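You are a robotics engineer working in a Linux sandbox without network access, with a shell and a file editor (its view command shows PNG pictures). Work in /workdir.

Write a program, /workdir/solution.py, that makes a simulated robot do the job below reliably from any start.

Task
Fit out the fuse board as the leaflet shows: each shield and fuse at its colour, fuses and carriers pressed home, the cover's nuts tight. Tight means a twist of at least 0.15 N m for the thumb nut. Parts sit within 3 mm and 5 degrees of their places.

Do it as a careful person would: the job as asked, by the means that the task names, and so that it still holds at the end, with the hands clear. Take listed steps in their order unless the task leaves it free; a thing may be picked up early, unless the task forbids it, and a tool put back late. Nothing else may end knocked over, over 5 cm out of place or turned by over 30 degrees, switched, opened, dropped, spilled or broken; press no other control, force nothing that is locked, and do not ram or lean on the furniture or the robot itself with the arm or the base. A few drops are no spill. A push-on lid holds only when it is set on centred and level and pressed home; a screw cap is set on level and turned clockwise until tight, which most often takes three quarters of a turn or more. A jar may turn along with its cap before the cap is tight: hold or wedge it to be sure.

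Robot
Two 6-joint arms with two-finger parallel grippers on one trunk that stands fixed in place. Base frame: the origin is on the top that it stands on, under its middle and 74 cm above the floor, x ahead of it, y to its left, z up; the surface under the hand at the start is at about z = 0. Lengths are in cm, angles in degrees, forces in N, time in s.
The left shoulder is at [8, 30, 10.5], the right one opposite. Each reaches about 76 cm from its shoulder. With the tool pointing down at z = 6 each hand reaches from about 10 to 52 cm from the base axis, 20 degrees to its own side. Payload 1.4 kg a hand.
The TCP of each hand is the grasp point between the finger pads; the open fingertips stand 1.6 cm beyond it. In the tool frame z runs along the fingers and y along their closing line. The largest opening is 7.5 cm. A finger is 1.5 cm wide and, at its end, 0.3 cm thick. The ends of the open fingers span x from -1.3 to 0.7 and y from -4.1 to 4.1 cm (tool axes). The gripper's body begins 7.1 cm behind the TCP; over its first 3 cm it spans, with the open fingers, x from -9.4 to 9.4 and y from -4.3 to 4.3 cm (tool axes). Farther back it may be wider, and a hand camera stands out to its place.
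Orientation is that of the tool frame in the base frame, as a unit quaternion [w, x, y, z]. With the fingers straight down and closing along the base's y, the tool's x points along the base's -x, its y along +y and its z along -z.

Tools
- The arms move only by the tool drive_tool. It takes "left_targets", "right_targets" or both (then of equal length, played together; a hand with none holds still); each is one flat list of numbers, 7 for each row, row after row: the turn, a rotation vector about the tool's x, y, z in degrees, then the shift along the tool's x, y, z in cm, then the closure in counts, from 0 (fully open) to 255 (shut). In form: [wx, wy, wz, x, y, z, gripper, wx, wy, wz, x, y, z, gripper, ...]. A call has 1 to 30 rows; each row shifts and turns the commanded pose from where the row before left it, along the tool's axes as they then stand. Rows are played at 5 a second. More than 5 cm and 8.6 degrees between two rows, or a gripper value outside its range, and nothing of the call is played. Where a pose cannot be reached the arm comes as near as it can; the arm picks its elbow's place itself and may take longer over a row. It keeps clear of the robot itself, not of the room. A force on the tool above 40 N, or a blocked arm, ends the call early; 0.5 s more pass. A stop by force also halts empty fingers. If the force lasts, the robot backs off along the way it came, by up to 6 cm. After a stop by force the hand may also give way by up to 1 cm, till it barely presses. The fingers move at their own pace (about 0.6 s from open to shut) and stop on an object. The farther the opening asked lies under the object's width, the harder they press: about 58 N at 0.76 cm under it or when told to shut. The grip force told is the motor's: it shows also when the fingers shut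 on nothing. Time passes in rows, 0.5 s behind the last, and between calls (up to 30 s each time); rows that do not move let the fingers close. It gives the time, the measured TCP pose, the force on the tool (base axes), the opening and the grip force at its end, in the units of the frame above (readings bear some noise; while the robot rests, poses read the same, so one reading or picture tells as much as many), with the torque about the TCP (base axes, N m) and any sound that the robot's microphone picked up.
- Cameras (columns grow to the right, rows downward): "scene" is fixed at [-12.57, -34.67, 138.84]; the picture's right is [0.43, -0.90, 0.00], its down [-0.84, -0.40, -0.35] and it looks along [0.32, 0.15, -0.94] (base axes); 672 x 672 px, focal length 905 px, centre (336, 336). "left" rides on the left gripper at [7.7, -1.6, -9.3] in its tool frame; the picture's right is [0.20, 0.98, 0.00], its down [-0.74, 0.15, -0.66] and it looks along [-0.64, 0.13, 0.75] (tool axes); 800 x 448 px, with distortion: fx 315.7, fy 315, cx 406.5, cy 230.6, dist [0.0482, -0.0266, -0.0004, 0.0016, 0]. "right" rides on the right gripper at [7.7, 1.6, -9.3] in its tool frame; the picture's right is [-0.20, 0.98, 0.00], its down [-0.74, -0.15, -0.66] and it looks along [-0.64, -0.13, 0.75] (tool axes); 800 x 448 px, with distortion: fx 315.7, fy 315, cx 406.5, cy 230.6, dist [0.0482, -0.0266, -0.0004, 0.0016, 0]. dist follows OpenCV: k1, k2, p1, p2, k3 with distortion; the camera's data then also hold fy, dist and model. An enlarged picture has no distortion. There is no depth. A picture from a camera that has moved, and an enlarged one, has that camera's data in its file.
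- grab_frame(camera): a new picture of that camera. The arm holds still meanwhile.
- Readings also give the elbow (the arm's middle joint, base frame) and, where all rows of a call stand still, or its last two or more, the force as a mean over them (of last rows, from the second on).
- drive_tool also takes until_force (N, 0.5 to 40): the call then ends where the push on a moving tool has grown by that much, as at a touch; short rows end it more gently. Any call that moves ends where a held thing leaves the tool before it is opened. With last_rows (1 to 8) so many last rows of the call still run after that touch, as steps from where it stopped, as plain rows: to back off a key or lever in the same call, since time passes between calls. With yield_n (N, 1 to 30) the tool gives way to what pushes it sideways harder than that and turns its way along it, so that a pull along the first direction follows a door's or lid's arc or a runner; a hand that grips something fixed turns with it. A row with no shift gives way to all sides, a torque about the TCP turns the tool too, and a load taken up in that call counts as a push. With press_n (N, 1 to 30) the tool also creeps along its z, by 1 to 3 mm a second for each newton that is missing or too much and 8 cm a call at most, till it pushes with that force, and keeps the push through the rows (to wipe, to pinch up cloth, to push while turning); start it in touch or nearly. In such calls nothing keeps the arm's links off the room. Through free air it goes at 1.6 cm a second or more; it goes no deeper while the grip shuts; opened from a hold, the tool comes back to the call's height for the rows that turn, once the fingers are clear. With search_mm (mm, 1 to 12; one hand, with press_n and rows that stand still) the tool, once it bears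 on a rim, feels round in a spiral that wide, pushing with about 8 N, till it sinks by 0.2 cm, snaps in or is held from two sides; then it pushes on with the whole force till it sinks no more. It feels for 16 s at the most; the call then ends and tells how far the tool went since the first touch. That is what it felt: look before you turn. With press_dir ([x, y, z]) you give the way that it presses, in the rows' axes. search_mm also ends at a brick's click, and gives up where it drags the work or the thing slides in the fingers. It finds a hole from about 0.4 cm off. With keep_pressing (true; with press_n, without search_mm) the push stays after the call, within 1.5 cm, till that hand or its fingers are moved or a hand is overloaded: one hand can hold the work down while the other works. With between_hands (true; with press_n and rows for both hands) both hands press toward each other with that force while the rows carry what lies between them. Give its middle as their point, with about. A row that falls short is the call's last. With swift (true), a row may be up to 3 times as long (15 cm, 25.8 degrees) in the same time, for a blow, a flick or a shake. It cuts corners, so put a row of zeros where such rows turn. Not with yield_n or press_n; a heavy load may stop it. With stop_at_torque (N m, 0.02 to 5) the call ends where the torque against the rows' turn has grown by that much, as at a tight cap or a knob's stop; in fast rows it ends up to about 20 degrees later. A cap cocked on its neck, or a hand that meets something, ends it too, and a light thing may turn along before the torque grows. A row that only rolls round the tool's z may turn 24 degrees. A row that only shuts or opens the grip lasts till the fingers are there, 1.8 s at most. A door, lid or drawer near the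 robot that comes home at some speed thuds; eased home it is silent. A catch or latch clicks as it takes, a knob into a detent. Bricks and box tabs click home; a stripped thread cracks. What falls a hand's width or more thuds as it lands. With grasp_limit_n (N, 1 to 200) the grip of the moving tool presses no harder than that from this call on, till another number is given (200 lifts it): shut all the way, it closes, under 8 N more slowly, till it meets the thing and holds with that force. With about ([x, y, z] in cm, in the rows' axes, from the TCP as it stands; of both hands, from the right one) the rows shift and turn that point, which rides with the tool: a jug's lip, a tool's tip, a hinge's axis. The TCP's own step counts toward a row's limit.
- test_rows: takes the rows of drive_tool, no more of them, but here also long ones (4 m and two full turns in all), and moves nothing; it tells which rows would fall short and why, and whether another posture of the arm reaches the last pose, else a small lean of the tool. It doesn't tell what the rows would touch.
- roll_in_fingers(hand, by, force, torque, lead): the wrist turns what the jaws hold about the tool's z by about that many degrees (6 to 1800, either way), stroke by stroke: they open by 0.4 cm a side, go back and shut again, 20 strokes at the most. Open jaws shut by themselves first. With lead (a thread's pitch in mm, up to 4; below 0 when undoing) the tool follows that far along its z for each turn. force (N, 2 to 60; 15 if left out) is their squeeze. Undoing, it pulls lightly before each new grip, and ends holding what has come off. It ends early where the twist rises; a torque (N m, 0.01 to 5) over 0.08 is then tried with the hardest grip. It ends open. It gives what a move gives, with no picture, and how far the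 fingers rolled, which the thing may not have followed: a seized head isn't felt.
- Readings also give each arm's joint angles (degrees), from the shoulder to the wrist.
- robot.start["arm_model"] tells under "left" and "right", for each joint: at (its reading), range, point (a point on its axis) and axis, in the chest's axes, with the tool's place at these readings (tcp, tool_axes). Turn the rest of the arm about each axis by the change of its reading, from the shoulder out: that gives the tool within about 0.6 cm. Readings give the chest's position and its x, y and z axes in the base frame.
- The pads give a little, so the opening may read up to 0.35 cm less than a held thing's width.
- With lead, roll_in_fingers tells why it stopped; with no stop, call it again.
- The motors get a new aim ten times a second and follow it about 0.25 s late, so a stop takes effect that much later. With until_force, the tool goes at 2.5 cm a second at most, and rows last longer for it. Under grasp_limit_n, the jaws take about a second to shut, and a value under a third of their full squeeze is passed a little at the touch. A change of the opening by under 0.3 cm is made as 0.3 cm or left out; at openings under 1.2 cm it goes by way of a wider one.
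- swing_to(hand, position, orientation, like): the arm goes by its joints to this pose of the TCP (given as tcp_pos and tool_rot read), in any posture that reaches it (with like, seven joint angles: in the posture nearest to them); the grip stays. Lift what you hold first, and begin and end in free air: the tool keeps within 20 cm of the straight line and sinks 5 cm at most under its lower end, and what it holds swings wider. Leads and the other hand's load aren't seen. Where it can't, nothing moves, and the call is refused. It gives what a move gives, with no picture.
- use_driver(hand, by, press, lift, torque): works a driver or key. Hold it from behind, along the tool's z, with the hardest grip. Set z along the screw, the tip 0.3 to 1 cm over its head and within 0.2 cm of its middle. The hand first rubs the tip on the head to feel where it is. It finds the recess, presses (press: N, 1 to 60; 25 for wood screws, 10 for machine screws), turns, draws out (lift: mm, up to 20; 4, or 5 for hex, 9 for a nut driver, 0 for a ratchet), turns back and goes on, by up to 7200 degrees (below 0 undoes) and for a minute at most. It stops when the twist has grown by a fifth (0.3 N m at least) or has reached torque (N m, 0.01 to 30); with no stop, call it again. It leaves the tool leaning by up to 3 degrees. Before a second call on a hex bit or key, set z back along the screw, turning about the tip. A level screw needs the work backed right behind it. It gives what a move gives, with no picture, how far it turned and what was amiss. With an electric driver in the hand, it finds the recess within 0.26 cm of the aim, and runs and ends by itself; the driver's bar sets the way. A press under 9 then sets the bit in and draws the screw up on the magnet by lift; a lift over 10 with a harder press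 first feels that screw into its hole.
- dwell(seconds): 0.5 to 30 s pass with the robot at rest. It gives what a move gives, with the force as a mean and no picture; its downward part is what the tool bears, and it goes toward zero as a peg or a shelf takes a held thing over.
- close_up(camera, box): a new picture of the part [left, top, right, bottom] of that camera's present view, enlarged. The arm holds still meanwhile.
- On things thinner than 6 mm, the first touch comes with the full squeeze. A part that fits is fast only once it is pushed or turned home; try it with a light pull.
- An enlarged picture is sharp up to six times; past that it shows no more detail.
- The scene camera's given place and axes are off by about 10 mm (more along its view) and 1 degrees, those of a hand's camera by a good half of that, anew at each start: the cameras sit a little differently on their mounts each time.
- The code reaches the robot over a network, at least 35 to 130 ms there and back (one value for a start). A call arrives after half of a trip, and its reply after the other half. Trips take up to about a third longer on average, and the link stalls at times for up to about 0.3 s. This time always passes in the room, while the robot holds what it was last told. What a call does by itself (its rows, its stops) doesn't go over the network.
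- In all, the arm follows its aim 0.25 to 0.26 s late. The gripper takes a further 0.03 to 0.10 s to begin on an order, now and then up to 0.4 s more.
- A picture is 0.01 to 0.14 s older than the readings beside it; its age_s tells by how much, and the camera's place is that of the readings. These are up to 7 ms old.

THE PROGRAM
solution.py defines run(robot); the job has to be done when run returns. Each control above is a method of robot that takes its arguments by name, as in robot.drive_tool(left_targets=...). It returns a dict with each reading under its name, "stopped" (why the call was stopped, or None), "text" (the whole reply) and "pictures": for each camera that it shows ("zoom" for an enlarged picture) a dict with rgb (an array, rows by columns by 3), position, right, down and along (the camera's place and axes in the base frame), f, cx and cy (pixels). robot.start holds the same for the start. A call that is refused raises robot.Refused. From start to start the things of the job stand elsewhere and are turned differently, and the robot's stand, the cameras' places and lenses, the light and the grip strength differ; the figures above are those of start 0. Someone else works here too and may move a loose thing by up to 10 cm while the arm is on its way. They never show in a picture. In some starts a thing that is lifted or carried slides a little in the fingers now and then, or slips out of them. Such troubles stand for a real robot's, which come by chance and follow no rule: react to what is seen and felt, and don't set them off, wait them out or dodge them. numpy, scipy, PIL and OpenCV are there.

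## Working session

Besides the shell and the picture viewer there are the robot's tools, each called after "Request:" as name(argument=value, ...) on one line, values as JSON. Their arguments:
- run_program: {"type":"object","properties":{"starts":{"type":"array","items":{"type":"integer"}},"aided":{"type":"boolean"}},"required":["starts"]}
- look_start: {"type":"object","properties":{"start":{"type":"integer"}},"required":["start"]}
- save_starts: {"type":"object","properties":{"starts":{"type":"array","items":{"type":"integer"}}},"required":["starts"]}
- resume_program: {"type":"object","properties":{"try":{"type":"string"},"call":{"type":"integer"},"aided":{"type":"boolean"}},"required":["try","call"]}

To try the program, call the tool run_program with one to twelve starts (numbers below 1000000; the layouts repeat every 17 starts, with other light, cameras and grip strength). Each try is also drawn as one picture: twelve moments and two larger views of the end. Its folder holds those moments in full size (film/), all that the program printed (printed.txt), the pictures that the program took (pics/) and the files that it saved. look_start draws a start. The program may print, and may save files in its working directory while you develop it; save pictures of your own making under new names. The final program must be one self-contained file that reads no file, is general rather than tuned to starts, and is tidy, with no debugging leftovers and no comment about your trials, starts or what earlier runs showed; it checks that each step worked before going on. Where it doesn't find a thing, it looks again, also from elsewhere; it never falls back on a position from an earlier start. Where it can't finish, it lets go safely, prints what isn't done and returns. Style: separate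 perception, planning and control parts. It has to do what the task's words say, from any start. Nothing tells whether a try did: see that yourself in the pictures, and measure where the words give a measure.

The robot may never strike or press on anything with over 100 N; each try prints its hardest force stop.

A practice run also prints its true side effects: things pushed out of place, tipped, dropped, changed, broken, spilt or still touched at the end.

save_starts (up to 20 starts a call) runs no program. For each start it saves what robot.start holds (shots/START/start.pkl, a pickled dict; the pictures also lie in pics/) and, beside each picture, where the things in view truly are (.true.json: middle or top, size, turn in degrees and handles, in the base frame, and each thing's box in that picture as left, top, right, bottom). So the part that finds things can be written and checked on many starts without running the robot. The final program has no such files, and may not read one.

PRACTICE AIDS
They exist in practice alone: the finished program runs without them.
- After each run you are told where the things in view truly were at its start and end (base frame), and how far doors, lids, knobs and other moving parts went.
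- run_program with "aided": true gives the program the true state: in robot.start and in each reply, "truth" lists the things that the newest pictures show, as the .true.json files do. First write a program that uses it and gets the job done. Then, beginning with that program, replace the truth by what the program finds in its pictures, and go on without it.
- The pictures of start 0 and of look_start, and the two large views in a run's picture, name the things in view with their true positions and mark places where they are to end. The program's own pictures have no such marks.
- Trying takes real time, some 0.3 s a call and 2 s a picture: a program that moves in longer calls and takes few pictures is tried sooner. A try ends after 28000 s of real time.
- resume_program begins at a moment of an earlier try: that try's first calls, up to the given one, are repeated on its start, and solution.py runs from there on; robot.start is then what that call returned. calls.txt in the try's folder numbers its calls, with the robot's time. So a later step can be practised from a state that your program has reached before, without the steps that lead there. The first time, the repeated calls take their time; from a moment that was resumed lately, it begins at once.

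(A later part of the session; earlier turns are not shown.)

```bash
cd /workdir && cat src/38_scout.py src/50_control.py
```

```text
IN_HAND = spread_of(0.4, 0.4, 0.4, 6, 6, 6)
LEVEL = spread_of(0.4, 0.4, 0.4, 0.02, 0.02, 5)
SQUARE = spread_of(0.4, 0.4, 0.4, 0.02, 0.02, 0.02)


def zoom_for(arm, place, size):
    """The enlargement at which something size cm across fills most of the hand camera's picture."""
    return float(np.clip(1.1 * norm(place - (arm.tool @ arm.mount)[:3, 3]) / size, 1, 4.5))


class Scout:
    """Takes the pictures, and keeps the world and the calibration in line with them."""

    def __init__(self, robot, world, arms):
        self.robot, self.world, self.arms = robot, world, arms
        self.scene_pose = camera_pose(robot.start["pictures"]["scene"])

    def overview(self):
        """A sharp picture from the scene camera."""
        whole = self.robot.grab_frame(camera="scene")["pictures"]["scene"]
        part = whole["rgb"].shape[0] // 3
        view = stitch(whole, [[self.robot.close_up(camera="scene", box=[x, y, x + part, y + part])["pictures"]["zoom"]
                               for x in range(0, 3 * part, part)] for y in range(0, 3 * part, part)])
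        view.pose = self.scene_pose
        view.blocks = POLE + [body for arm in self.arms
                              for body in arm.kin.stand() + arm.kin.links(arm.posture) + arm.blocks()]
        return view

    def align(self, views, seen):
        """Corrects the scene camera's pose by the board, which its views show at seen."""
        board = self.world.board
        found = fit(views, BOARD.shape, board, camera_doubt(self.scene_pose, board, 1.5), 0.3, start=seen)
        self.scene_pose = board @ inverse(found.pose) @ self.scene_pose
        for view in views:
            view.pose = self.scene_pose

    def fingers(self, arm):
        """Measures how the hand's camera sits, by the fingers at three openings."""
        shots = []
        for width, zoom in ((WIDEST, 1.0), (4.5, 1.6), (2.0, 2.5)):
            arm.open_to(width)
            shots.append((arm.look(zoom, carry(arm.tool, -Z)), round(arm.opening, 2)))
        mount, score = find_mount(shots, arm.nominal_mount)
        if score > 0.6:
            arm.mount = mount
        return score > 0.6

    @staticmethod
    def learn(arm, views, found, height=None):
        """Lets the calibration learn from a fit, and gives the fit's pose as it then stands."""
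        relative = inverse(views[0].pose) @ found.pose
        arm.learn(views, found, height)
        return views[0].pose @ relative

    def board(self, arm, spot=None, doubt=1.0, enough=0.5):
        """The board's pose as the arm sees it from where it is, the sharpest round a spot on the board."""
        guess = self.world.board
        views = [arm.look(zoom_for(arm, guess[:3, 3], 26), guess[:3, 3])]
        if spot is not None:
            place = carry(guess, spot)
            views.append(arm.look(zoom_for(arm, place, 9), place))
        blocks = self.world.fitted_bodies() + arm.load()
        found = find_board(views, guess, doubt, blocks)
        if found.score < enough:
            raise Setback("the board doesn't show where it should")
        return self.learn(arm, views, found)

    def thing(self, arm, thing, radius):
        """Measures a loose thing that lies within radius of its known place. Tells whether it is there."""
        kind, search, bearer = thing.kind, SEARCHES[thing.kind.family], self.world.bearer(thing)
        if bearer:
            self.thing(arm, bearer, radius)
        view = arm.look(zoom_for(arm, thing.place, 2 * (kind.half.max() + radius)), thing.place)
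        fuse = kind.family == "fuse"
        blocks = self.world.shapes(thing) if fuse and slope(thing.pose) > kind.flat else self.world.fixtures()
        poses = [stepped(thing.pose, (0, 0, 0, 0, 0, yaw)) for yaw in ((0,) if kind is NUT else (0, -6, 6))]
        found = locate([view], kind.shape, poses, radius, ANY_SLOPE if fuse else ROUGHLY_FLAT, blocks, 3, min(search.grain, 0.12))
        if fuse and vetted(view, kind, found).score < 0.8:
            other = identify(view, kind, found.pose[:3, 3], thing.place[2] - kind.height, blocks)
            found = max(vetted(view, kind, found), other, key=lambda each: each.score)
        if found.score < search.enough + 0.04:
            return False
        flat = slope(straightened(kind, found.pose)) < kind.flat
        if flat and fuse:
            found = fit([view], kind.shape, upright(found.pose[:3, 3], bearing(found.pose[:3, 1]) - 90), LEVEL, 0.1, blocks)
        elif flat and abs(found.pose[2, 3] - kind.height) < 0.9:
            found = found._replace(pose=self.learn(arm, [view], found, kind.height))
        thing.take(self.world.grounded(kind, found, view, kind.depth_doubt + 0.3 * fuse))
        return True

    def surroundings(self, arm, place, radius):
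        """Looks for loose things within radius of a place."""
        self.world.observe(arm.look(zoom_for(arm, place, 1.6 * radius), place), place, radius)

    def board_top(self, arm):
        """Looks for loose things that lie on the board."""
        self.board(arm)
        for place in carry(self.world.board, [(x, 0, BOARD_TOP) for x in (-5, 5)]):
            view = arm.look(zoom_for(arm, place, 15), place)
            for level in (BOARD_TOP, 6.6, 8.8):
                self.world.observe(view, place, 8, level)

    def everything(self, arm):
        """Looks for loose things in all that the hand's camera shows, quarter by quarter."""
        for across, down in itertools.product((-0.6, 0.6), (-0.35, 0.35)):
            view = arm.look(1.7, carry(arm.tool @ arm.mount, np.array([across, down, 1]) * 20))
            self.world.observe(view, view.eye, 40)

    def held(self, arm):
        """Measures how the thing in the hand sits, also where it has slid. Tells whether it is still held."""
        kind, tool, hold = arm.held.kind, arm.tool, squared(arm.held.kind, arm.hold)
        if arm.opening < 0.55 * arm.width:
            return False
        guess, ends = tool @ hold, kind.family == "fuse"
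        if ends and not by_the_ends(hold):    # the fingers hide it
            return True
        view = arm.look(zoom_for(arm, guess[:3, 3], 2 * kind.half.max() + 1.5), guess[:3, 3])
        spread = SQUARE if ends or kind is NUT else IN_HAND
        found = max((fit([view], kind.shape, pose, spread, reach) for pose in (guess, tool @ arm.hold)[:1 if ends else 2]
                     for reach in (0.12, 0.3)), key=lambda each: each.score)
        for angles, margin in (([0], 0.08), ((-16, -8, 8, 16), 0.1), ((-45, -35, -25, 25, 35, 45), 0.2))[:1 if ends else 3]:
            if found.score < 0.78:
                poses = [tool @ frame(hold[:3, 3], turn(Y * angle) @ hold[:3, :3]) for angle in angles]
                other = locate([view], kind.shape, poses, 1.6, spread, (), len(poses), 0.08, tool[:3, 1])
                found = other if other.score > max(found.score, 0.5) + margin else found
        if found.score > 0.5:
            across = unit(np.cross(guess[:3, 3] - view.eye, tool[:3, 1]))
            if arm.droop is None or abs(across @ (found.pose[:3, 3] - guess[:3, 3])) < 0.2:
                arm.droop = np.clip(found.pose[2, 3] - guess[2, 3], -kind.depth_doubt, kind.depth_doubt)
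            arm.hold = inverse(tool) @ found.pose
            self.deepen(arm, arm.droop)
        return True

    @staticmethod
    def deepen(arm, drop):
        """Takes the held thing to hang lower than it seemed, on the same line of sight."""
        pose = arm.tool @ arm.hold
        sight = pose[:3, 3] - (arm.tool @ arm.mount)[:3, 3]
        arm.hold = inverse(arm.tool) @ shifted(pose, sight * drop / max(-sight[2], 3))

    def seated(self, arm, thing, home):
        """How a thing that was let go at its home is shifted and turned from there; None if it doesn't show."""
        kind = thing.kind
        home = self.board(arm, home[:3, 3]) @ (upright(home[:3, 3], 0) if kind.family == "fuse" else home)
        view = arm.look(zoom_for(arm, home[:3, 3], 2 * kind.half.max() + 2.5), home[:3, 3])
        sight = np.abs(carry(inverse(home), view.eye)[:2])
        turns = (8, 0.02, 4) if kind.family == "fuse" else (2, 2, 2)
        spread = spread_of(*np.where(sight == sight.max(), 0.005, 0.3), 0.3, *turns)
        blocks = self.world.fixtures() if kind.family in ("shield", "carrier") else []
        poses = [raised(home, height) for height in (0, 0.35, 0.7)]
        if kind.family == "fuse":
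            poses += [stepped(home, (0, 0, 0.35, tilt, 0, 0)) for tilt in (-12, 12)]
        found = max((fit([view], kind.shape, pose, spread, 0.15, blocks) for pose in poses), key=lambda each: each.score)
        if found.score < 0.5:
            return None
        thing.take(found)
        return step_between(home, found.pose)

# ======================================================================================
# Control
# ======================================================================================

class Arm:
    """Moves one arm in true coordinates, making up for its joints' errors, friction and softness."""

    def __init__(self, robot, side, calibration):
        self.robot, self.side, self.calibration = robot, side, calibration
        self.kin = Kinematics(robot.start, side)
        self.lag = {way: np.array([0.2, 0.45, 0.5, 0.45, 0.25, 0.35]) for way in (-1, 1)}
        self.heading = np.zeros(6)
        self.closure, self.held, self.hold, self.width, self.droop, self.tries = 0, None, None, 0.0, None, 0
        self.read(robot.start)
        self.nominal_mount = inverse(self.kin.pose(self.joints)) @ camera_pose(robot.start["pictures"][side])
        self.mount, self.body = self.nominal_mount, body_points(self.nominal_mount[:3, 3])
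        self.aim, self.push, self.in_step = self.joints, np.zeros(6), False

    def read(self, reply):
        """Takes the joint angles from a reply, sharpened by the pose that it tells."""
        joints = np.array(reply[self.side + "_joint angles"])[JOINTS]
        pose, jacobian = self.kin.jacobian(joints)
        told = Rotation.from_quat(np.roll(reply[self.side + "_tool_rot"], -1)).as_matrix()
        error = np.r_[reply[self.side + "_tcp_pos"] - pose[:3, 3], turn_of(told @ pose[:3, :3].T)]
        weighted = jacobian.T / np.repeat([0.008, 0.04], 3) ** 2
        self.joints = joints + np.linalg.solve(weighted @ jacobian + np.eye(6) / 0.03 ** 2, weighted @ error)
        self.opening = reply[self.side + "_grip_width"]
        self.force = np.array(reply.get(self.side + "_mean force", reply[self.side + "_ft_force"]))
        self.twist = reply[self.side + "_wrist_torque"][2]

    def bend(self, joints, heading):
        return self.calibration.bend(self.side, self.kin, joints, heading)

    @property
    def posture(self):
        return self.joints + self.bend(self.joints, self.heading)

    @property
    def tool(self):
        return self.kin.pose(self.posture)

    @property
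    def parked(self):
        return np.abs(self.posture - PARKED).max() < 10

    def rows(self, aims, pace, angle=8.0):
        """drive_tool's rows through some joint aims, at most pace cm and angle degrees apart."""
        rows = []
        for first, second in zip([self.aim + self.push] + aims, aims):
            for count in itertools.count(1 + int(np.abs(second - first).max() / angle)):
                poses = [self.kin.pose(joints) for joints in np.linspace(first, second, count + 1)]
                steps = [step_between(*pair) for pair in zip(poses, poses[1:])]
                if all(norm(step[:3]) <= pace and norm(step[3:]) <= angle for step in steps):
                    break
            rows += [[*step[3:].tolist(), *step[:3].tolist(), self.closure] for step in steps]
        return rows

    def targets(self, rows):
        return {self.side + "_targets": [value for row in rows for value in row]}

    def may_go(self, path):
        """Whether the robot's guard against meeting itself would let the arm come down through some postures."""
        aims = [tucked(self.aim), tucked(path[0])] + [posture - self.bend(posture, np.zeros(6)) for posture in path]
        try:
            return "fall short" not in self.robot.test_rows(**self.targets(self.rows(aims, 25, 50)))["text"]
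        except self.robot.Refused:
            return False

    def drive(self, aims, pace=3.5, rest=1, **options):
        """Plays joint aims and then rests for some rows."""
        rows = self.rows(aims, pace) + [[0] * 6 + [self.closure]] * rest
        for first in range(0, len(rows), 30):
            try:
                reply = self.robot.drive_tool(**self.targets(rows[first:first + 30]), **options)
            except self.robot.Refused as refusal:
                self.in_step = False
                raise Setback("the %s arm was refused: %s" % (self.side, refusal)) from None
            self.read(reply)
            if reply["stopped"] or "out of reach" in reply["text"]:
                self.aim, self.push, self.in_step = self.joints, np.zeros(6), False
                raise Setback("the %s arm stopped: %s" % (self.side, reply["stopped"] or "out of reach"))

    def get_in_step(self):
        """Gives the arm an absolute aim where it stands, so that its aim is known again."""
        pose = self.kin.pose(self.joints)
        orientation = np.roll(Rotation.from_matrix(pose[:3, :3]).as_quat(), 1)
        try:
            reply = self.robot.swing_to(hand=self.side, position=pose[:3, 3].tolist(), orientation=orientation.tolist(),
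                                        like=np.insert(self.joints, 2, 0).tolist())
        except self.robot.Refused:
            return
        self.aim, self.push, self.in_step = self.joints, np.zeros(6), not reply["stopped"]
        self.read(reply)

    def manages(self, move, *arguments):
        """Makes a move that the robot may well stop. Tells whether it ran to its end."""
        try:
            move(*arguments)
            return True
        except Setback:
            self.get_in_step()
            return False

    def follow(self, path, pace=3.5, rest=1, **options):
        """Goes through true postures. Each joint that has to move is led by as much as it trails."""
        aims, aim, last, heading = [], self.aim, self.posture, self.heading
        for posture in path:
            moving = np.abs(posture - last) > 0.035
            heading = np.where(moving, np.sign(posture - last), heading)
            lead = np.where(heading > 0, self.lag[1], -self.lag[-1])
            aim = np.where(moving, posture - self.bend(posture, heading) + lead, aim)
            aim = np.clip(aim, self.kin.limits[:, 0] + 0.3, self.kin.limits[:, 1] - 0.3)
            last = np.where(moving, posture, last)
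            aims.append(aim)
        self.heading = heading
        self.drive(aims, pace, rest, **options)
        self.aim, self.push = aim, np.zeros(6)
        if np.abs(aim - self.joints).max() > 6:
            self.aim, self.in_step = self.joints, False
            raise Setback("the %s arm didn't get where it was sent" % self.side)

    def line(self, pose, spacing):
        start, posture, path = self.tool, self.posture, []
        step = step_between(start, pose)
        count = max(1, math.ceil(max(norm(step[:3]) / spacing, norm(step[3:]) / 6)))
        for share in np.arange(1, count + 1) / count:
            posture = self.kin.solve(stepped(start, step * share), posture)
            if posture is None or np.abs(posture - np.clip(posture, *self.kin.limits.T)).max() > 3:
                raise Setback("the %s arm can't reach along a line" % self.side)
            path.append(posture)
        return path

    def glide(self, pose, pace=1.0, rest=1):
        """Goes straight to a pose, pace cm in a row."""
        self.follow(self.line(pose, pace), max(3 * pace, 1.5), rest)

    def learn_lag(self, before):
        """Notes how far the joints that were last led in free air came to rest behind their aims."""
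        for joint in np.flatnonzero(np.abs(self.aim - before) > 1e-6):
            way = int(self.heading[joint])
            trail = np.clip(way * (self.aim[joint] - self.joints[joint]), 0, 1.3)
            self.lag[way][joint] += 0.7 * (trail - self.lag[way][joint])

    def settle(self, pose, tolerance=0.05, tries=3):
        """Creeps onto a nearby pose in free air."""
        for _ in range(tries):
            if close(self.tool, pose, tolerance, 15 * tolerance):
                return
            before = self.aim
            self.glide(pose)
            self.learn_lag(before)

    def rise(self, height):
        """Goes straight up by a height, or by as much of it as the arm reaches."""
        for share in (1, 0.6, 0.3):
            pose = raised(self.tool, height * share)
            if self.kin.margin(self.kin.solve(pose, self.posture)) > 0.5:
                return self.glide(pose, 0.7)

    def lower(self, pose, stride=0.35, give=0.38):
        """Sinks straight to a pose, unless something holds the tool up. Tells how far above the pose it stays."""
        height = self.tool[2, 3] - pose[2, 3]
        for level in np.linspace(height, 0, 2 + int(abs(height) / stride))[1:]:
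            self.glide(raised(pose, level), 0.4)
            before, height = height, self.tool[2, 3] - pose[2, 3]
            if height - level > give and before - height < 0.4 * stride:
                break
        return height

    def press(self, force, steps=5):
        """Leans on what the tool touches with a force (base axes), by bending the joints' springs."""
        jacobian = self.kin.jacobian(self.joints)[1][:3]
        push = np.degrees(jacobian.T @ force / 100) / STIFFNESS
        self.drive([self.aim + self.push + (push - self.push) * (k + 1) / steps for k in range(steps)], 3.5, 2)
        self.push = push

    def push_down(self, force):
        """Presses down till about that force is felt, however far the thing gives, and lets up again."""
        asked = force
        for _ in range(3):
            if not self.manages(self.press, -Z * asked) or self.force[2] > force - 2.5:
                break
            asked += min(force - self.force[2], 9)
        self.manages(self.press, -Z * (2 + asked - force) * self.push.any())

    def open_to(self, width):
        self.closure = float(np.clip(255 * (1 - width / WIDEST), 0, 255))
        self.drive([], rest=2)

    def shut(self, squeeze):
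        self.closure = 255
        self.drive([], rest=3, grasp_limit_n=squeeze)

    def blocks(self):
        tool = self.tool
        return [solid.at(tool) for solid in hand_solids(round(self.opening, 2))]

    def load(self):
        return [solid.at(self.tool @ self.hold) for solid in self.held.kind.solids] if self.held else []

    def points(self):
        """Points on the hand and on what it holds, in the tool frame."""
        load = [carry(self.hold, skin(self.held.kind))] if self.held else []
        return np.vstack([self.body, finger_points(round(self.opening, 1))] + load)

    def look(self, zoom=1.0, at=None):
        """A view from the hand's camera, enlarged round a point."""
        lens = self.robot.start["pictures"][self.side]
        size, centre = np.array(lens["rgb"].shape[1::-1]), np.array([lens["cx"], lens["cy"]])
        if at is not None:
            ray = carry(inverse(self.tool @ self.mount), at)
            centre = centre + lens["f"] * ray[:2] / max(ray[2], 1)
        half = size / 2 / zoom
        centre = np.clip(centre, half, size - half)
        picture = self.robot.close_up(camera=self.side, box=np.r_[centre - half, centre + half].tolist())["pictures"]["zoom"]
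        view = View(picture["rgb"], picture["f"], (picture["cx"], picture["cy"]), camera_pose(picture))
        self.update(view)
        return view

    def update(self, *views):
        """Puts views that were taken at the present posture where the calibration now has them."""
        for view in views:
            view.pose, view.blocks = self.tool @ self.mount, self.blocks()

    def learn(self, views, seen, height=None):
        learnt = self.calibration.learn(self.side, self.kin, self.joints, self.heading, seen, height)
        self.update(*views)
        return learnt
```

```bash
cd /workdir && cat src/30_vision.py; cat dev/e_full.py; cat dev/refine.py | head -60
```

```text
# ======================================================================================
# Perception
# ======================================================================================

Fit = namedtuple("Fit", "pose spread score")
Edges = namedtuple("Edges", "view points normals targets weights found")


def spread_of(*deviations):
    return np.diag(np.square(np.array(deviations, float)))


def camera_pose(picture):
    return frame(picture["position"], squared_up(np.column_stack([picture[k] for k in ("right", "down", "along")])))


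class View:
    """A picture without distortion, with the place of its camera and the bodies that stand in its way."""

    def __init__(self, rgb, focal, centre, pose, blocks=()):
        self.smooth = cv2.GaussianBlur(rgb.astype(np.float32), (0, 0), 0.8)
        self.log = np.log(self.smooth + 8)
        self.size = np.array(rgb.shape[1::-1])
        self.focal, self.centre = focal, np.array(centre) - 0.5
        self.pose, self.blocks = pose, list(blocks)

    @property
    def eye(self):
        return self.pose[:3, 3]

    def local(self, points):
        return (np.asarray(points, float) - self.eye) @ self.pose[:3, :3]

    def project(self, local):
        return local[..., :2] * (self.focal / np.maximum(local[..., 2:], 1e-3)) + self.centre.astype(local.dtype)

    def pixels(self, points):
        return self.project(self.local(points))

    def scale(self, point):
        """Pixels to a cm at a point."""
        return self.focal / max(self.local(point)[2], 2.0)

    def ground(self, pixel, height):
        """The point at a height that shows at a pixel; far away where the pixel looks above it."""
        ray = self.pose[:3, :3] @ np.r_[(pixel - self.centre) / self.focal, 1]
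        return self.eye + ray * (height - self.eye[2]) / min(ray[2], -0.02)

    def shows(self, points, blocks=(), border=3):
        pixels = self.pixels(points)
        shown = ((pixels > border) & (pixels < self.size - 1 - border)).all(1) & (self.local(points)[:, 2] > 2)
        shown[shown] = ~hidden(self.blocks + list(blocks), self.eye, points[shown], 0.03)
        return shown

    def sample(self, image, pixels):
        pixels = pixels.astype(np.float32)
        return cv2.remap(image, pixels[..., 0], pixels[..., 1], cv2.INTER_LINEAR, borderMode=cv2.BORDER_REPLICATE)

    def contour(self, shape, pose, blocks=()):
        """The samples of a shape that show in this picture, in the shape's frame."""
        outline = shape.outline(carry(inverse(pose), self.eye))
        shown = self.shows(carry(pose, outline.points), blocks)
        return Outline(*(column[shown] for column in outline))

    def rates(self, pose, points, normals):
        """Pixels that points of a thing move along normals with each shift and turn of the thing."""
        local = self.local(carry(pose, points))
        depth = local[:, 2:]
        rate = np.hstack([normals / depth, -dot(normals, local[:, :2])[:, None] / depth ** 2]) * self.focal
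        rate = rate @ self.pose[:3, :3].T @ pose[:3, :3]
        return np.hstack([rate, np.radians(np.cross(points, rate))])


def find_edges(view, shape, pose, reach, blocks):
    """Looks across a shape's contour, reach pixels each way, for the edges of the picture."""
    index, points, outward = view.contour(shape, pose, blocks)
    if len(index) == 0:
        return None
    pixels = view.pixels(carry(pose, points))
    tangents = unit(view.pixels(carry(pose, points + 0.01 * shape.along[index])) - pixels)
    normals = tangents[:, ::-1] * (1, -1)
    normals *= np.where(dot(normals, view.pixels(carry(pose, points + 0.01 * outward)) - pixels) < 0, -1, 1)[:, None]
    offsets = np.arange(-reach - 1, reach + 2)
    lines = pixels[:, None] + normals[:, None] * offsets[:, None]
    colours = sum(view.sample(view.smooth, lines + tangents[:, None] * side) for side in (-1.5, 0, 1.5)) / 3
    change, step, offsets = (colours[:, :-2] - colours[:, 2:]) / 2, shape.step[index], offsets[1:-1]
    strength = np.where(step.any(1)[:, None], dot(change, step[:, None]), np.linalg.norm(change, axis=2))
    shaded = (step.min(1) > 0.55)[:, None]    # in shade, white may be darker than what lies behind it
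    strength = np.maximum(strength, -0.7 * strength * shaded)
    strength = np.maximum(strength, dot(change, (step - step.mean(1, keepdims=True))[:, None]))
    middle = strength[:, 1:-1]
    peaks = np.where((middle > strength[:, :-2]) & (middle >= strength[:, 2:]), middle, 0)
    best = np.argmax(np.sqrt(np.maximum(peaks, 0)) * np.exp(-0.5 * (offsets[1:-1] / reach) ** 2), axis=1)
    rows = np.arange(len(index))
    before, peak, after = (strength[rows, best + k] for k in range(3))
    shift = offsets[best + 1] + np.clip(0.5 * (before - after) / np.minimum(before - 2 * peak + after, -1e-6), -1, 1)
    found = peaks[rows, best] > 2.5
    return Edges(view, points, normals, pixels + normals * shift[:, None], shape.weight[index],
                 found * np.clip(peak / 8, 0, 1))


def misses(edges, pose):
    return dot(edges.targets - edges.view.pixels(carry(pose, edges.points)), edges.normals)


def fit(views, shape, guess, spread, reach, blocks=(), start=None):
    """Lays a shape onto the edges in some pictures.

    The guess may be off as the covariance spread says; edges are sought within reach cm of it. The
    score is the share of the contour that an edge bears out.
    """
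    pose, prior = guess if start is None else start, np.linalg.inv(spread)
    scales = [view.scale(pose[:3, 3]) for view in views]
    reaches = [reach]
    while reaches[-1] * max(scales) > 4:
        reaches.append(reaches[-1] * 0.6)
    for reach in reaches + reaches[-1:]:
        spans = [max(3, round(reach * scale)) for scale in scales]
        seen = [(find_edges(view, shape, pose, span, blocks), span) for view, span in zip(views, spans)]
        seen = [(edges, span) for edges, span in seen if edges]
        if not seen:
            return Fit(guess, spread, 0.0)
        for lap in range(4):
            matrix, pull = prior.copy(), -prior @ step_between(guess, pose)
            for edges, span in seen:
                miss, rates = misses(edges, pose), edges.view.rates(pose, edges.points, edges.normals)
                slack = max(0.8, span * 0.5 * 0.6 ** lap)
                weights = edges.weights * edges.found / (1 + (miss / slack) ** 2) ** 2 / slack ** 2
                matrix += rates.T @ (rates * weights[:, None])
                pull += rates.T @ (weights * miss)
            pose = stepped(pose, np.linalg.solve(matrix, pull))
    agreed = total = 0
    for edges, _ in seen:
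        close = np.abs(misses(edges, pose)) < max(1.0, 0.03 * edges.view.scale(pose[:3, 3]))
        agreed += edges.weights @ (close & (edges.found > 0))
        total += edges.weights.sum()
    step = step_between(guess, pose)
    likely = step @ prior @ step < 60
    return Fit(pose, np.linalg.inv(matrix), likely * agreed / (total + 3))


def scan(view, shape, poses, radius, blocks=(), grain=0.15, normal=Z):
    """Slides a shape from each pose over the plane with the given normal, within radius cm.

    Gives (contrast, pose) for the place where the colours inside and outside its contour differ most
    in the expected way, the best first.
    """
    results = []
    for pose in poses:
        index, points, outward = view.contour(shape, pose, blocks)
        known = shape.step[index].any(1)
        if known.sum() < 8:
            continue
        index, points, outward = index[known], carry(pose, points[known]), outward[known] @ pose[:3, :3].T
        place = pose[:3, 3]
        gap = max(grain, 1.5 / view.scale(place))
        span = np.arange(-math.ceil(radius / gap / 1.2), math.ceil(radius / gap / 1.2) + 1) * gap * 1.2
        shifts = grid(span, span) @ circle(normal, 4)[:2]
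        slides = (shifts @ view.pose[:3, :3]).astype(np.float32)[:, None]
        inner, outer = (view.sample(view.log, view.project(view.local(points + outward * side).astype(np.float32) + slides))
                        for side in (-gap, gap))
        weights = shape.weight[index]
        contrast = np.tanh(dot(inner - outer, shape.step[index]) / 0.25) @ weights / (weights.sum() + 6)
        best = np.argmax(contrast)
        results.append((contrast[best], shifted(pose, shifts[best])))
    return sorted(results, key=lambda result: -result[0])


def locate(views, shape, poses, radius, spread, blocks=(), tries=2, grain=0.15, normal=Z):
    """Scans the first picture from some poses and fits the shape at the best places."""
    fits = [fit(views, shape, pose, spread, 2 * grain, blocks)
            for contrast, pose in scan(views[0], shape, poses, radius, blocks, grain, normal)[:tries] if contrast > 0.2]
    return max(fits, key=lambda found: found.score, default=Fit(poses[0], spread, 0.0))



def climb(views, shape, found, nudges, spread, blocks, good):
    """Fits anew from beside a fit, for as long as that does better and the score isn't good."""
    while found.score < good:
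        fits = [fit(views, shape, stepped(found.pose, nudge), spread, 0.5, blocks) for nudge in nudges]
        best = max(fits, key=lambda each: each.score)
        if best.score < found.score + 0.02:
            break
        found = best
    return found
from harness import *
_fill=Job.fill
def fill(self,seat):
    log('==',seat.name,'t %.0f'%S['last'].get('clock',0)); _fill(self,seat); checkpoint(self,seat.name.replace(' ',''))
Job.fill=fill
_survey=Job.survey
def survey(self):
    _survey(self); log('   known',[(t.kind.name,t.place.round(1).tolist(),round(t.score,2)) for t in self.world.things]); checkpoint(self,'survey')
Job.survey=survey
def run(robot):
    t0=time.time(); sol.run(Spy(robot)); log('real %.0f'%(time.time()-t0))
    L=open('log.txt').read().split('\n'); import builtins
    builtins.print(len([l for l in L if 'Trying again' in l]),'setbacks;',[l for l in L if '!!' in l][-1])
from data import *
import sol
def records(*runs):
    for r in runs:
        for f in glob.glob(f'/workdir/runs/{r}/fits.pkl'):
            with open(f,'rb') as fh:
                while True:
                    try: yield pickle.load(fh)
                    except EOFError: break
def views_of(rec): return [View(cv2.imdecode(v[0],-1),*v[1:]) for v in rec[4]]
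def refine(make,params,free,data,reach=(.12,.08,.05,.04,.03,.03),spread=spread_of(1,1,1,10,10,10),show=True):
    """data: list of [views,pose,blocks]"""
    params=dict(params)
    for r in reach:
        shape=make(**params); alts=[make(**{**params,k:params[k]+.004}) for k in free]; H=np.eye(len(free))*25.; g=np.zeros(len(free)); sc=[]; rms=[]
        for d in data:
            views,pose,blocks=d[:3]; f=fit(views,shape,pose,spread,r,blocks); d[1]=pose=f.pose; sc.append(f.score); A=[];Bm=[];M=[];Wt=[]
            for v in views:
                span=max(3,round(r*v.scale(pose[:3,3]))); e=find_edges(v,shape,pose,span,blocks)
                if e is None: continue
                idx=v.contour(shape,pose,blocks).index; m=misses(e,pose); cols=[]; base=v.pixels(carry(pose,e.points))
                for a in alts:
                    o=a.outline(carry(inverse(pose),v.eye)); P=np.full((len(a.points),3),np.nan); P[o.index]=o.points
                    cols.append(np.nan_to_num(dot(v.pixels(carry(pose,P[idx]))-base,e.normals)/.004))
                w=e.weights*e.found/(1+(m/max(1,span*.4))**2)**2; A.append(np.array(cols).T); Bm.append(v.rates(pose,e.points,e.normals)); M.append(m); Wt.append(w)
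            A,Bm,m,w=np.vstack(A),np.vstack(Bm),np.hstack(M),np.hstack(Wt); rms.append(np.sqrt((w*m*m).sum()/w.sum()))
            N=np.linalg.inv(Bm.T@(Bm*w[:,None])+np.linalg.inv(spread)); C=A.T@(Bm*w[:,None])
            H+=A.T@(A*w[:,None])-C@N@C.T; g+=A.T@(w*m)-C@N@(Bm.T@(w*m))
        for k,dv in zip(free,np.linalg.solve(H,g)): params[k]+=dv
    if show: print({k:round(float(params[k]),3) for k in free},'score %.2f rms %.2f'%(np.mean(sc),np.mean(rms)))
    return params
def crop(view,shape,pose,size=330,blocks=()):
    u=view.pixels(carry(pose,shape.points)); c=(u.max(0)+u.min(0))/2; s=int((u.max(0)-u.min(0)).max()*.62)+8
    im=cv2.resize(cv2.getRectSubPix(bgr(view),(2*s,2*s),tuple(map(float,c))),(size,size),interpolation=cv2.INTER_CUBIC)
    for p in (view.pixels(carry(pose,view.contour(shape,pose,blocks).points))-c+s)*size/2/s-.5: cv2.circle(im,tuple(p.round().astype(int).tolist()),1,(255,0,255),-1)
    return im
```

```bash
cd /workdir && cat src/22_things.py && cat dev/harness.py | head -120
```

```text
COLOURS = ("white", "blue", "red", "green")
TINTS = {"white": (1, 1, 1), "blue": (-0.5, -0.3, 0.8), "red": (0.8, -0.45, -0.4), "green": (-0.6, 0.7, -0.3),
         "cream": (0.6, 0.55, -0.3), "brass": (0.5, 0.1, -0.85), "wood": (0.5, 0.0, -0.85), "dark": (-1, -1, -1)}

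# The board's frame: the origin on the table under the middle of the slots, x from white to green.
SLOT_PITCH = 3.4
BOARD_TOP = 4.2
PEDESTAL_TOP = 5.9
STUD_X = 8.3
PILLAR_TOP = 8.63
STUD_TOP = 10.14
CLIP_FLOOR = 6.12
CARRIER_LEVEL = 6.8
COVER_LEVEL = 8.3
NUT_LEVEL = 9.82
THREAD = 0.48    # how far a nut is screwed down from where its thread takes

SHIELD_HALF = np.array([1.45, 2.65, 0.5])
CARRIER_HALF = np.array([1.36, 2.3, 1.59])
COVER_HALF = np.array([9.6, 3.47, 2.6])
COVER_PLATE = 0.85
NUT_HALF = np.array([1.05, 1.05, 0.7])
REST_HALF = np.array([7.5, 2.8, 1.15])
CRADLES = [(x, 0, 0.75) for x in (-5.4, -1.8, 1.8, 5.4)]
CRADLE_FLOOR = 1.265
FUSE_SIZES = {"white": (0.3175, 1.15), "blue": (0.52, 1.3), "red": (0.635, 1.45), "green": (0.835, 1.75)}


def slot_x(slot):
    return (slot - 1.5) * SLOT_PITCH


def mouth(kind):
    """How far above its seat a fuse lies on its clips before it is pressed in."""
    return 0.35 + 0.6 * kind.half[0]


def board_shape():
    shape = Shape()
    for slot, step in enumerate([(1, 1, 1), (-0.1, 0.35, 0.93), (1, 0, 0), (-0.2, 0.95, 0.2)]):
        x = slot_x(slot)
        shape.patch((x - 1.3, -5.52), (x + 1.3, -4.71), BOARD_TOP + 0.02, (12, 4), step)
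        shape.box((x - 1, -1.9, BOARD_TOP - 1), (x + 1, 1.9, PEDESTAL_TOP), (5, 8, 0), ANY, 0.2, False, weight=0.3)
    shape.box((-12.11, -7.5, 0.1), (16.93, 7.5, 1.14), (40, 24, 2), (0.3, -0.2, -0.9), 0.15)
    shape.box((-10.18, -5.76, 1.14), (14.96, 5.76, BOARD_TOP), (40, 20, 4), (-1, -0.9, -0.6), 0.46)
    shape.box((10.9, -3, BOARD_TOP), (13.9, 3, 5.11), (8, 16, 2), (1, 1, 0.8), 0.12)
    shape.box((11.8, -1.79, 5.11), (12.97, -0.44, 6.14), (4, 4, 2), (0, -1, -0.8), 0.15)
    for x in (-STUD_X, STUD_X):
        shape.rod((x, 0, BOARD_TOP), (x, 0, PILLAR_TOP), 0.56, 10, ANY)
        shape.rim((x, 0, PILLAR_TOP), Z, 0.56, 16, ANY, 0.05)
        shape.rod((x, 0, PILLAR_TOP), (x, 0, STUD_TOP - 0.1), 0.25, 6, ANY)
    return shape


def shield_shape(colour):
    shape, step = Shape(), TINTS[colour]
    (width, length, height), inner_width, inner_length, radius = SHIELD_HALF, 1.07, 1.97, 0.08
    shape.box(-SHIELD_HALF, SHIELD_HALF, (12, 20, 4), step, radius, solid=False)
    for sign in (-1, 1):
        xs, ys = sorted((sign * inner_width, sign * width)), sorted((sign * inner_length, sign * length))
        shape.solids.append(Solid.box((xs[0], -length, -height), (xs[1], length, height)))
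        shape.solids.append(Solid.box((-width, ys[0], -height), (width, ys[1], height)))
        x, y = sign * (inner_width + radius), sign * (inner_length + radius)
        for up in (-1, 1):
            z = up * (height - radius)
            shape.edge((x, -inner_length, z), (x, inner_length, z), Z * up, -X * sign, 14, step, radius)
            shape.edge((-inner_width, y, z), (inner_width, y, z), Z * up, -Y * sign, 8, step, radius)
    return shape


def fuse_shape(colour):
    shape, step = Shape(), TINTS[colour]
    radius, length = FUSE_SIZES[colour]
    body = length - 0.5
    shape.rod(-Y * body, Y * body, radius - 0.02, 14, step)
    for way in (-Y, Y):
        shape.rod(way * body, way * length, radius, 3, ANY, 0.5)
        shape.rim(way * length, way, radius, 24, ANY, 0.05, weight=0.5)
        shape.band(way * body, way, radius, 28, step)
    return shape


def carrier_shape():
    shape = Shape()
    shape.box(-CARRIER_HALF, CARRIER_HALF, (12, 20, 14), TINTS["cream"], 0.08)
    return shape


def cover_shape():
    """The cover is clear; its dark frames, its handle and its holes show."""
    shape, step = Shape(), (-0.3, -0.68, -0.68)
    length, width, height = COVER_HALF
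    shape.box((-length, -width, 0.71), (length, width, COVER_PLATE), (30, 12, 0), step, 0.03, False, False)
    shape.patch((-9.02, -2.89), (9.02, 2.89), COVER_PLATE, (30, 10), step, -1)
    shape.box((-2.465, -0.565, COVER_PLATE), (2.465, 0.565, height), (14, 4, 4), step, 0.15)
    for sign in (-1, 1):
        for x, y, z, side in ((length, width, 0.71, -Z), (9.5, 3.35, -1.96, Z), (9.5, 3.35, -height, -Z)):
            shape.edge((-x, sign * y, z), (x, sign * y, z), Y * sign, side, 24, step, style=PAINT)
            shape.edge((sign * x, -y, z), (sign * x, y, z), X * sign, side, 10, step, style=PAINT)
        shape.rim(np.array([sign * STUD_X, 0, 0.8]), Z, 0.34, 12, TINTS["dark"], style=PAINT, weight=0.5)
    return shape


def nut_shape():
    shape, step = Shape(), TINTS["brass"]
    knurls, top, underside = 1.16, Z * NUT_HALF[2], -Z * 0.25
    shape.rod(underside, top, knurls, 6, step, 0.5)
    shape.rim(underside, -Z, knurls, 36, step, 0.02, weight=0.5)
    shape.rim(top, Z, knurls, 36, step, 0.02, weight=0.5)
    shape.rim(top, Z, knurls, 36, ANY, style=PAINT, weight=0.5)
    shape.rim(top, Z, 0.3, 24, ANY, style=PAINT)
    return shape


def rest_shape():
    shape = Shape()
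    length, width, height = REST_HALF
    shape.box(-REST_HALF, (length, width, 1.0 - height), (30, 12, 2), TINTS["wood"], 0.15)
    return shape


def cradle(radius, length):
    """The side plates and end tabs between which a fuse lies in the rest, in the fuse's frame."""
    parts = [((-radius - 0.17, length - 0.5, -radius), (radius + 0.17, length - 0.05, 0.22)),
             ((-0.25, length - 0.05, -radius), (0.25, length + 0.45, 0.05))]
    return [Solid.box(*part).at(upright((0, 0, 0), yaw)) for part in parts for yaw in (0, 180)]


def leaflet_shape():
    """The leaflet stands like a tent; its printed face looks along -y."""
    shape = Shape()
    half, foot, top = 21.0, 9.65, np.array([0, 3.6, 26.5])
    low, rise = np.array([0, -foot, 0]), unit(top + Y * foot)
    facing = np.cross(X, rise)
    shape.edge(low - X * half, low + X * half, facing, -rise, 60, (1, 1, 0.7), style=PAINT)
    for side in (-X, X):
        shape.edge(low + side * half, low + side * half + rise * 16, facing, side, 20, (1, 1, 0.7), style=PAINT)
    shape.solids.append(Solid([corner + side * half for corner in (low, top, Y * foot) for side in (-X, X)]))
    return shape


class Kind:
    """One sort of thing: its shape, its colour, and how high its middle is when it lies on the table."""

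    def __init__(self, family, colour, shape, half, count=1):
        self.family, self.colour, self.shape, self.half, self.count = family, colour, shape, np.array(half), count
        self.name = "%s %s" % (colour, family) if family in ("shield", "fuse") else family
        self.height = 0.0 if family in ("board", "leaflet") else self.half[2]
        self.depth_doubt = 0.7 if family in ("fuse", "nut") else 0    # the height of small things can't be told so well
        self.flat = 10 if self.depth_doubt else math.degrees(0.38 / self.half.max())    # the slope that passes for level
        self.solids = shape.solids if family in ("board", "leaflet", "shield") else [Solid.box(-self.half, self.half)]
        if family == "cover":
            self.solids = [Solid.box(-self.half, (*self.half[:2], COVER_PLATE))] + shape.solids


BOARD = Kind("board", "brown", board_shape(), (14.5, 7.5, 5))
LEAFLET = Kind("leaflet", "white", leaflet_shape(), (21, 9.65, 13))
REST = Kind("rest", "wood", rest_shape(), REST_HALF)
SHIELDS = [Kind("shield", colour, shield_shape(colour), SHIELD_HALF) for colour in COLOURS]
FUSES = [Kind("fuse", colour, fuse_shape(colour), np.array(FUSE_SIZES[colour])[[0, 1, 0]]) for colour in COLOURS]
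CARRIER = Kind("carrier", "cream", carrier_shape(), CARRIER_HALF, 4)
COVER = Kind("cover", "dark", cover_shape(), COVER_HALF)
NUT = Kind("nut", "brass", nut_shape(), NUT_HALF, 2)
LOOSE = [REST, COVER, CARRIER, *SHIELDS, NUT, *FUSES]


# A finger in the tool frame, from its tip back: z, x of its front edge, x of its back edge, thickness.
FINGER = np.array([(1.62, 0.71, -0.65, 0.3), (-1.19, 0.7, -2.85, 0.77), (-4.5, 0.76, -5.4, 2.13),
                   (-7.1, 0.76, -7.4, 2.13)])
FINGERTIP = FINGER[0, 0]
WIDEST = 7.5


@lru_cache(64)
def finger_shape(opening):
    shape, step = Shape(), TINTS["dark"]
    for sign in (-1, 1):
        def at(x, thickness, z):
            return np.array([x, sign * (opening / 2 + thickness), z])

        inward = -Y * sign
        shape.edge(at(0.71, 0, 1.4), at(0.65, 0, -1), inward, X, 12, step)
        shape.edge(at(0.45, 0, 1.6), at(-0.8, 0, 1.43), inward, Z, 8, step)
        shape.edge(at(-0.8, 0, 1.38), at(-5.03, 0.17, -4), inward, unit((-1, 0, 0.6)), 30, step)
        shape.edge(at(0.7, 0.32, 1.4), at(0.72, 0.77, -1.19), unit((0, sign, 0.2)), X, 16, step)
        shape.edge(at(0.72, 0.77, -1.19), at(0.76, 2.13, -4.5), unit((0, sign, 0.4)), X, 16, step)
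    return shape


@lru_cache(64)
def hand_solids(opening):
    """The fingers and the gripper's body in the tool frame, for what they hide from a camera."""
    solids = [Solid.box((-9.4, -4.3, -22), (1.0, 4.3, -7.1))]
    for sign, pair in itertools.product((-1, 1), zip(FINGER, FINGER[1:])):
        solids.append(Solid([(x, sign * (opening / 2 + out), z) for z, front, back, thickness in pair
                             for x in (front, back) for out in (0, thickness)]))
    return solids


@lru_cache(64)
def finger_points(opening):
    """Points on the fingers' surface, close together near the tips."""
    points = []
    for z in (FINGERTIP, 1.2, 0.7, 0.1, -0.5, -1.2, -2, -3, -4, -5, -6):
        front, back, thickness = (np.interp(-z, -FINGER[:, 0], FINGER[:, k]) for k in (1, 2, 3))
        points += [(x, sign * (opening / 2 + out), z) for x in np.linspace(back, front, 3 + int((front - back) / 0.9))
                   for out in (0, thickness) for sign in (-1, 1)]
    return np.array(points)


def grid(*ranges):
    return np.array(list(itertools.product(*ranges)), float)


def body_points(camera):
    """Points on the gripper's body and on the camera that rides at the given place."""
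    body = grid(np.linspace(-9.4, 0.8, 7), np.linspace(-4.3, 4.3, 6), (-7.1, -10))
    wrist = grid((-8.4, -4.4, -0.4), (-4, 0, 4), (-14, -18, -22, -26))
    lens = grid((-1.7, 0, 1.7), (-1.7, 0, 1.7), (-2, 0, 2)) + camera
    return np.vstack([body, wrist, lens, np.linspace((0, 0, -12), camera, 6)])

import sol, os, pickle, time, sys
from sol import *
np.set_printoptions(precision=2,suppress=True,linewidth=220)
S=dict(n=0,calls=0,truth=None,robot=None,last=None,pics=True)
LOG=open('log.txt','a')
def log(*a): print('[%d]'%S['calls'],*a,file=LOG,flush=True)
class Spy:
    def __init__(s,r): s.r=r; s.start=r.start; s.Refused=r.Refused
    def __getattr__(s,n):
        f=getattr(s.r,n)
        def g(**k):
            o=f(**k); S['calls']+=1; S['last']=o
            if o.get('truth') is not None: S['truth']=o['truth']
            if o.get('sound') or o.get('stopped'): log('   ..',n,'sound:',o.get('sound'),'stopped:',o.get('stopped'),o.get('left_ft_force'),o.get('right_ft_force'))
            elif any(w in o['text'] for w in('click','thud','crack','sound')): log('   ..',n,[l for l in o['text'].split('\n') if any(w in l for w in('click','thud','crack','sound'))])
            return o
        return g
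FITS=[]
_fit=sol.fit
def fit_(views,shape,*a,**k):
    f=_fit(views,shape,*a,**k); FITS.append((views,shape,f,k.get('blocks',a[3] if len(a)>3 else ()),[v.pose for v in views])); return f
sol.fit=fit_
def snap(tag,view,items=()):
    if not S['pics']: return
    os.makedirs('dbg',exist_ok=True); im=view.smooth.clip(0,255).astype(np.uint8)[...,::-1].copy()
    for shape,pose,blocks in items:
        for u in view.pixels(carry(pose,view.contour(shape,pose,blocks).points)): cv2.circle(im,tuple(u.round().astype(int).tolist()),1,(255,0,255),-1)
    cv2.putText(im,'%d %s'%(S['calls'],tag),(5,22),0,.7,(0,255,255),2); S['n']+=1
    cv2.imwrite('dbg/%04d_%02d_%s.jpg'%(S['calls'],S['n']%100,tag.split()[0]),im,[1,85])
def wrap_scout(name):
    f=getattr(Scout,name)
    def g(self,arm,*a,**k):
        FITS.clear()
        try: return f(self,arm,*a,**k)
        finally:
            if FITS:
                views,shape,b,blocks,poses=max([x for x in FITS if name=='board' or x[1] is not BOARD.shape] or FITS,key=lambda x:x[2].score)
                for v,p in zip(views,poses):
                    keep=v.pose; v.pose=p; snap('%s %.2f'%(name,b.score),v,[(shape,b.pose,blocks)]); v.pose=keep
                extra=''
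                with open('fits.pkl','ab') as fh: pickle.dump((name,S['calls'],arm.side,next((k.name for k in LOOSE+[BOARD] if k.shape is shape),None),[(cv2.imencode('.png',v.raw)[1],v.focal,v.centre+.5,p,v.blocks) for v,p in zip(views,poses)],b,blocks,arm.tool,arm.opening),fh)
                if name=='board': extra='off %s'%step_between(self.world.board,views[0].pose@inverse(poses[0])@b.pose)+' B %s'%self.world.calibration.state[36:]
                if name=='held': extra='grip %s w %.2f'%(np.r_[inverse(arm.hold)[:3,3],turn_of(DOWN.T@inverse(arm.hold)[:3,:3])],arm.opening)
                log('  ',name,arm.side[0],'%.2f'%b.score,b.pose[:3,3],'slope %.1f'%slope(b.pose),'yaw %.1f'%bearing(b.pose[:3,0]),extra)
    setattr(Scout,name,g)
for n in('board','thing','held','seated'): wrap_scout(n)
def true(name,near=None):
    tt=[t for t in S['truth'] or [] if t['name']==name]
    if near is not None and tt: tt=[min(tt,key=lambda t:norm(np.array(t['centre'])-near))]
    return [(t['centre'],t.get('yaw',t.get('turn')),t.get('tilt'),t.get('foot_top_z')) for t in tt]
NAME=lambda k:{'shield':k.colour+' fuse shield','fuse':k.colour+' cartridge fuse','carrier':'fuse carrier','cover':'fuse cover','nut':'thumb nut','rest':'fuse rest'}[k.family]
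def checkpoint(job,tag):
    keep=job.robot
    for o in (job,job.scout,*job.arms): o.robot=None
    pickle.dump((job,S['calls'],keep.start,[LOOSE.index(t.kind) for t in job.world.things]),open('cp_%s.pkl'%tag,'wb'))
    for o in (job,job.scout,*job.arms): o.robot=keep
    log('checkpoint',tag)
def restore(path,robot):
    job,S['calls'],start,kinds=pickle.load(open(path,'rb')); r=Spy(robot); r.start=start
    for o in (job,job.scout,*job.arms): o.robot=r
    for t,k in zip(job.world.things,kinds): t.kind=LOOSE[k]
    return job

sol.ATTEMPTS=6
sol.print=lambda *a: log('!!',*a)
_obs=World.observe
def obs(self,view,*a,**k):
    before={t:(t.place.copy(),t.score) for t in self.things}; t0=time.time(); _obs(self,view,*a,**k)
    ch=['%s %s %.2f'%(t.kind.name,t.place.round(1).tolist(),t.score) for t in self.loose() if t not in before or norm(before[t][0]-t.place)>1 or abs(before[t][1]-t.score)>.3]
    snap('observe',view,[(t.kind.shape,t.pose,()) for t in self.known()]); log('   observe %.1fs'%(time.time()-t0),'; '.join(ch))
World.observe=obs
_choose=Planner.choose
def choose(self,*a):
    t,m=_choose(self,*a); log('   choose',t.kind.name,t.place,m.arm.side,'cost %.1f'%m.cost,'open %.1f'%m.opening,'skew',m.grip.skew,'lean %.0f'%(180-slope(t.pose@m.grip.pose)),'direct' if m.goal is not None else 'relay'); return t,m
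Planner.choose=choose

_vi=View.__init__
def vi(self,rgb,*a,**k): _vi(self,rgb,*a,**k); self.raw=rgb
View.__init__=vi

def wrap_arm(name):
    f=getattr(Arm,name)
    def g(self,*a,**k):
        o=f(self,*a,**k); log('   %s'%name,'' if o is None else '%.2f'%o,'z %.2f'%self.tool[2,3],'F',self.force,'w',self.opening); return o
    setattr(Arm,name,g)
for n in('lower','press','shut'): wrap_arm(n)
_seated=Scout.seated
def seated(self,arm,thing,home):
    o=_seated(self,arm,thing,home); log('>> seated',thing.kind.name,o,true(NAME(thing.kind),carry(self.world.board,home[:3,3]))); return o
Scout.seated=seated
_tighten=Job.tighten
def tighten(self,arm,*a):
    t0=arm.twist; o=_tighten(self,arm,*a); log('   tighten',t0,'->',arm.twist,o); return o
Job.tighten=tighten
```

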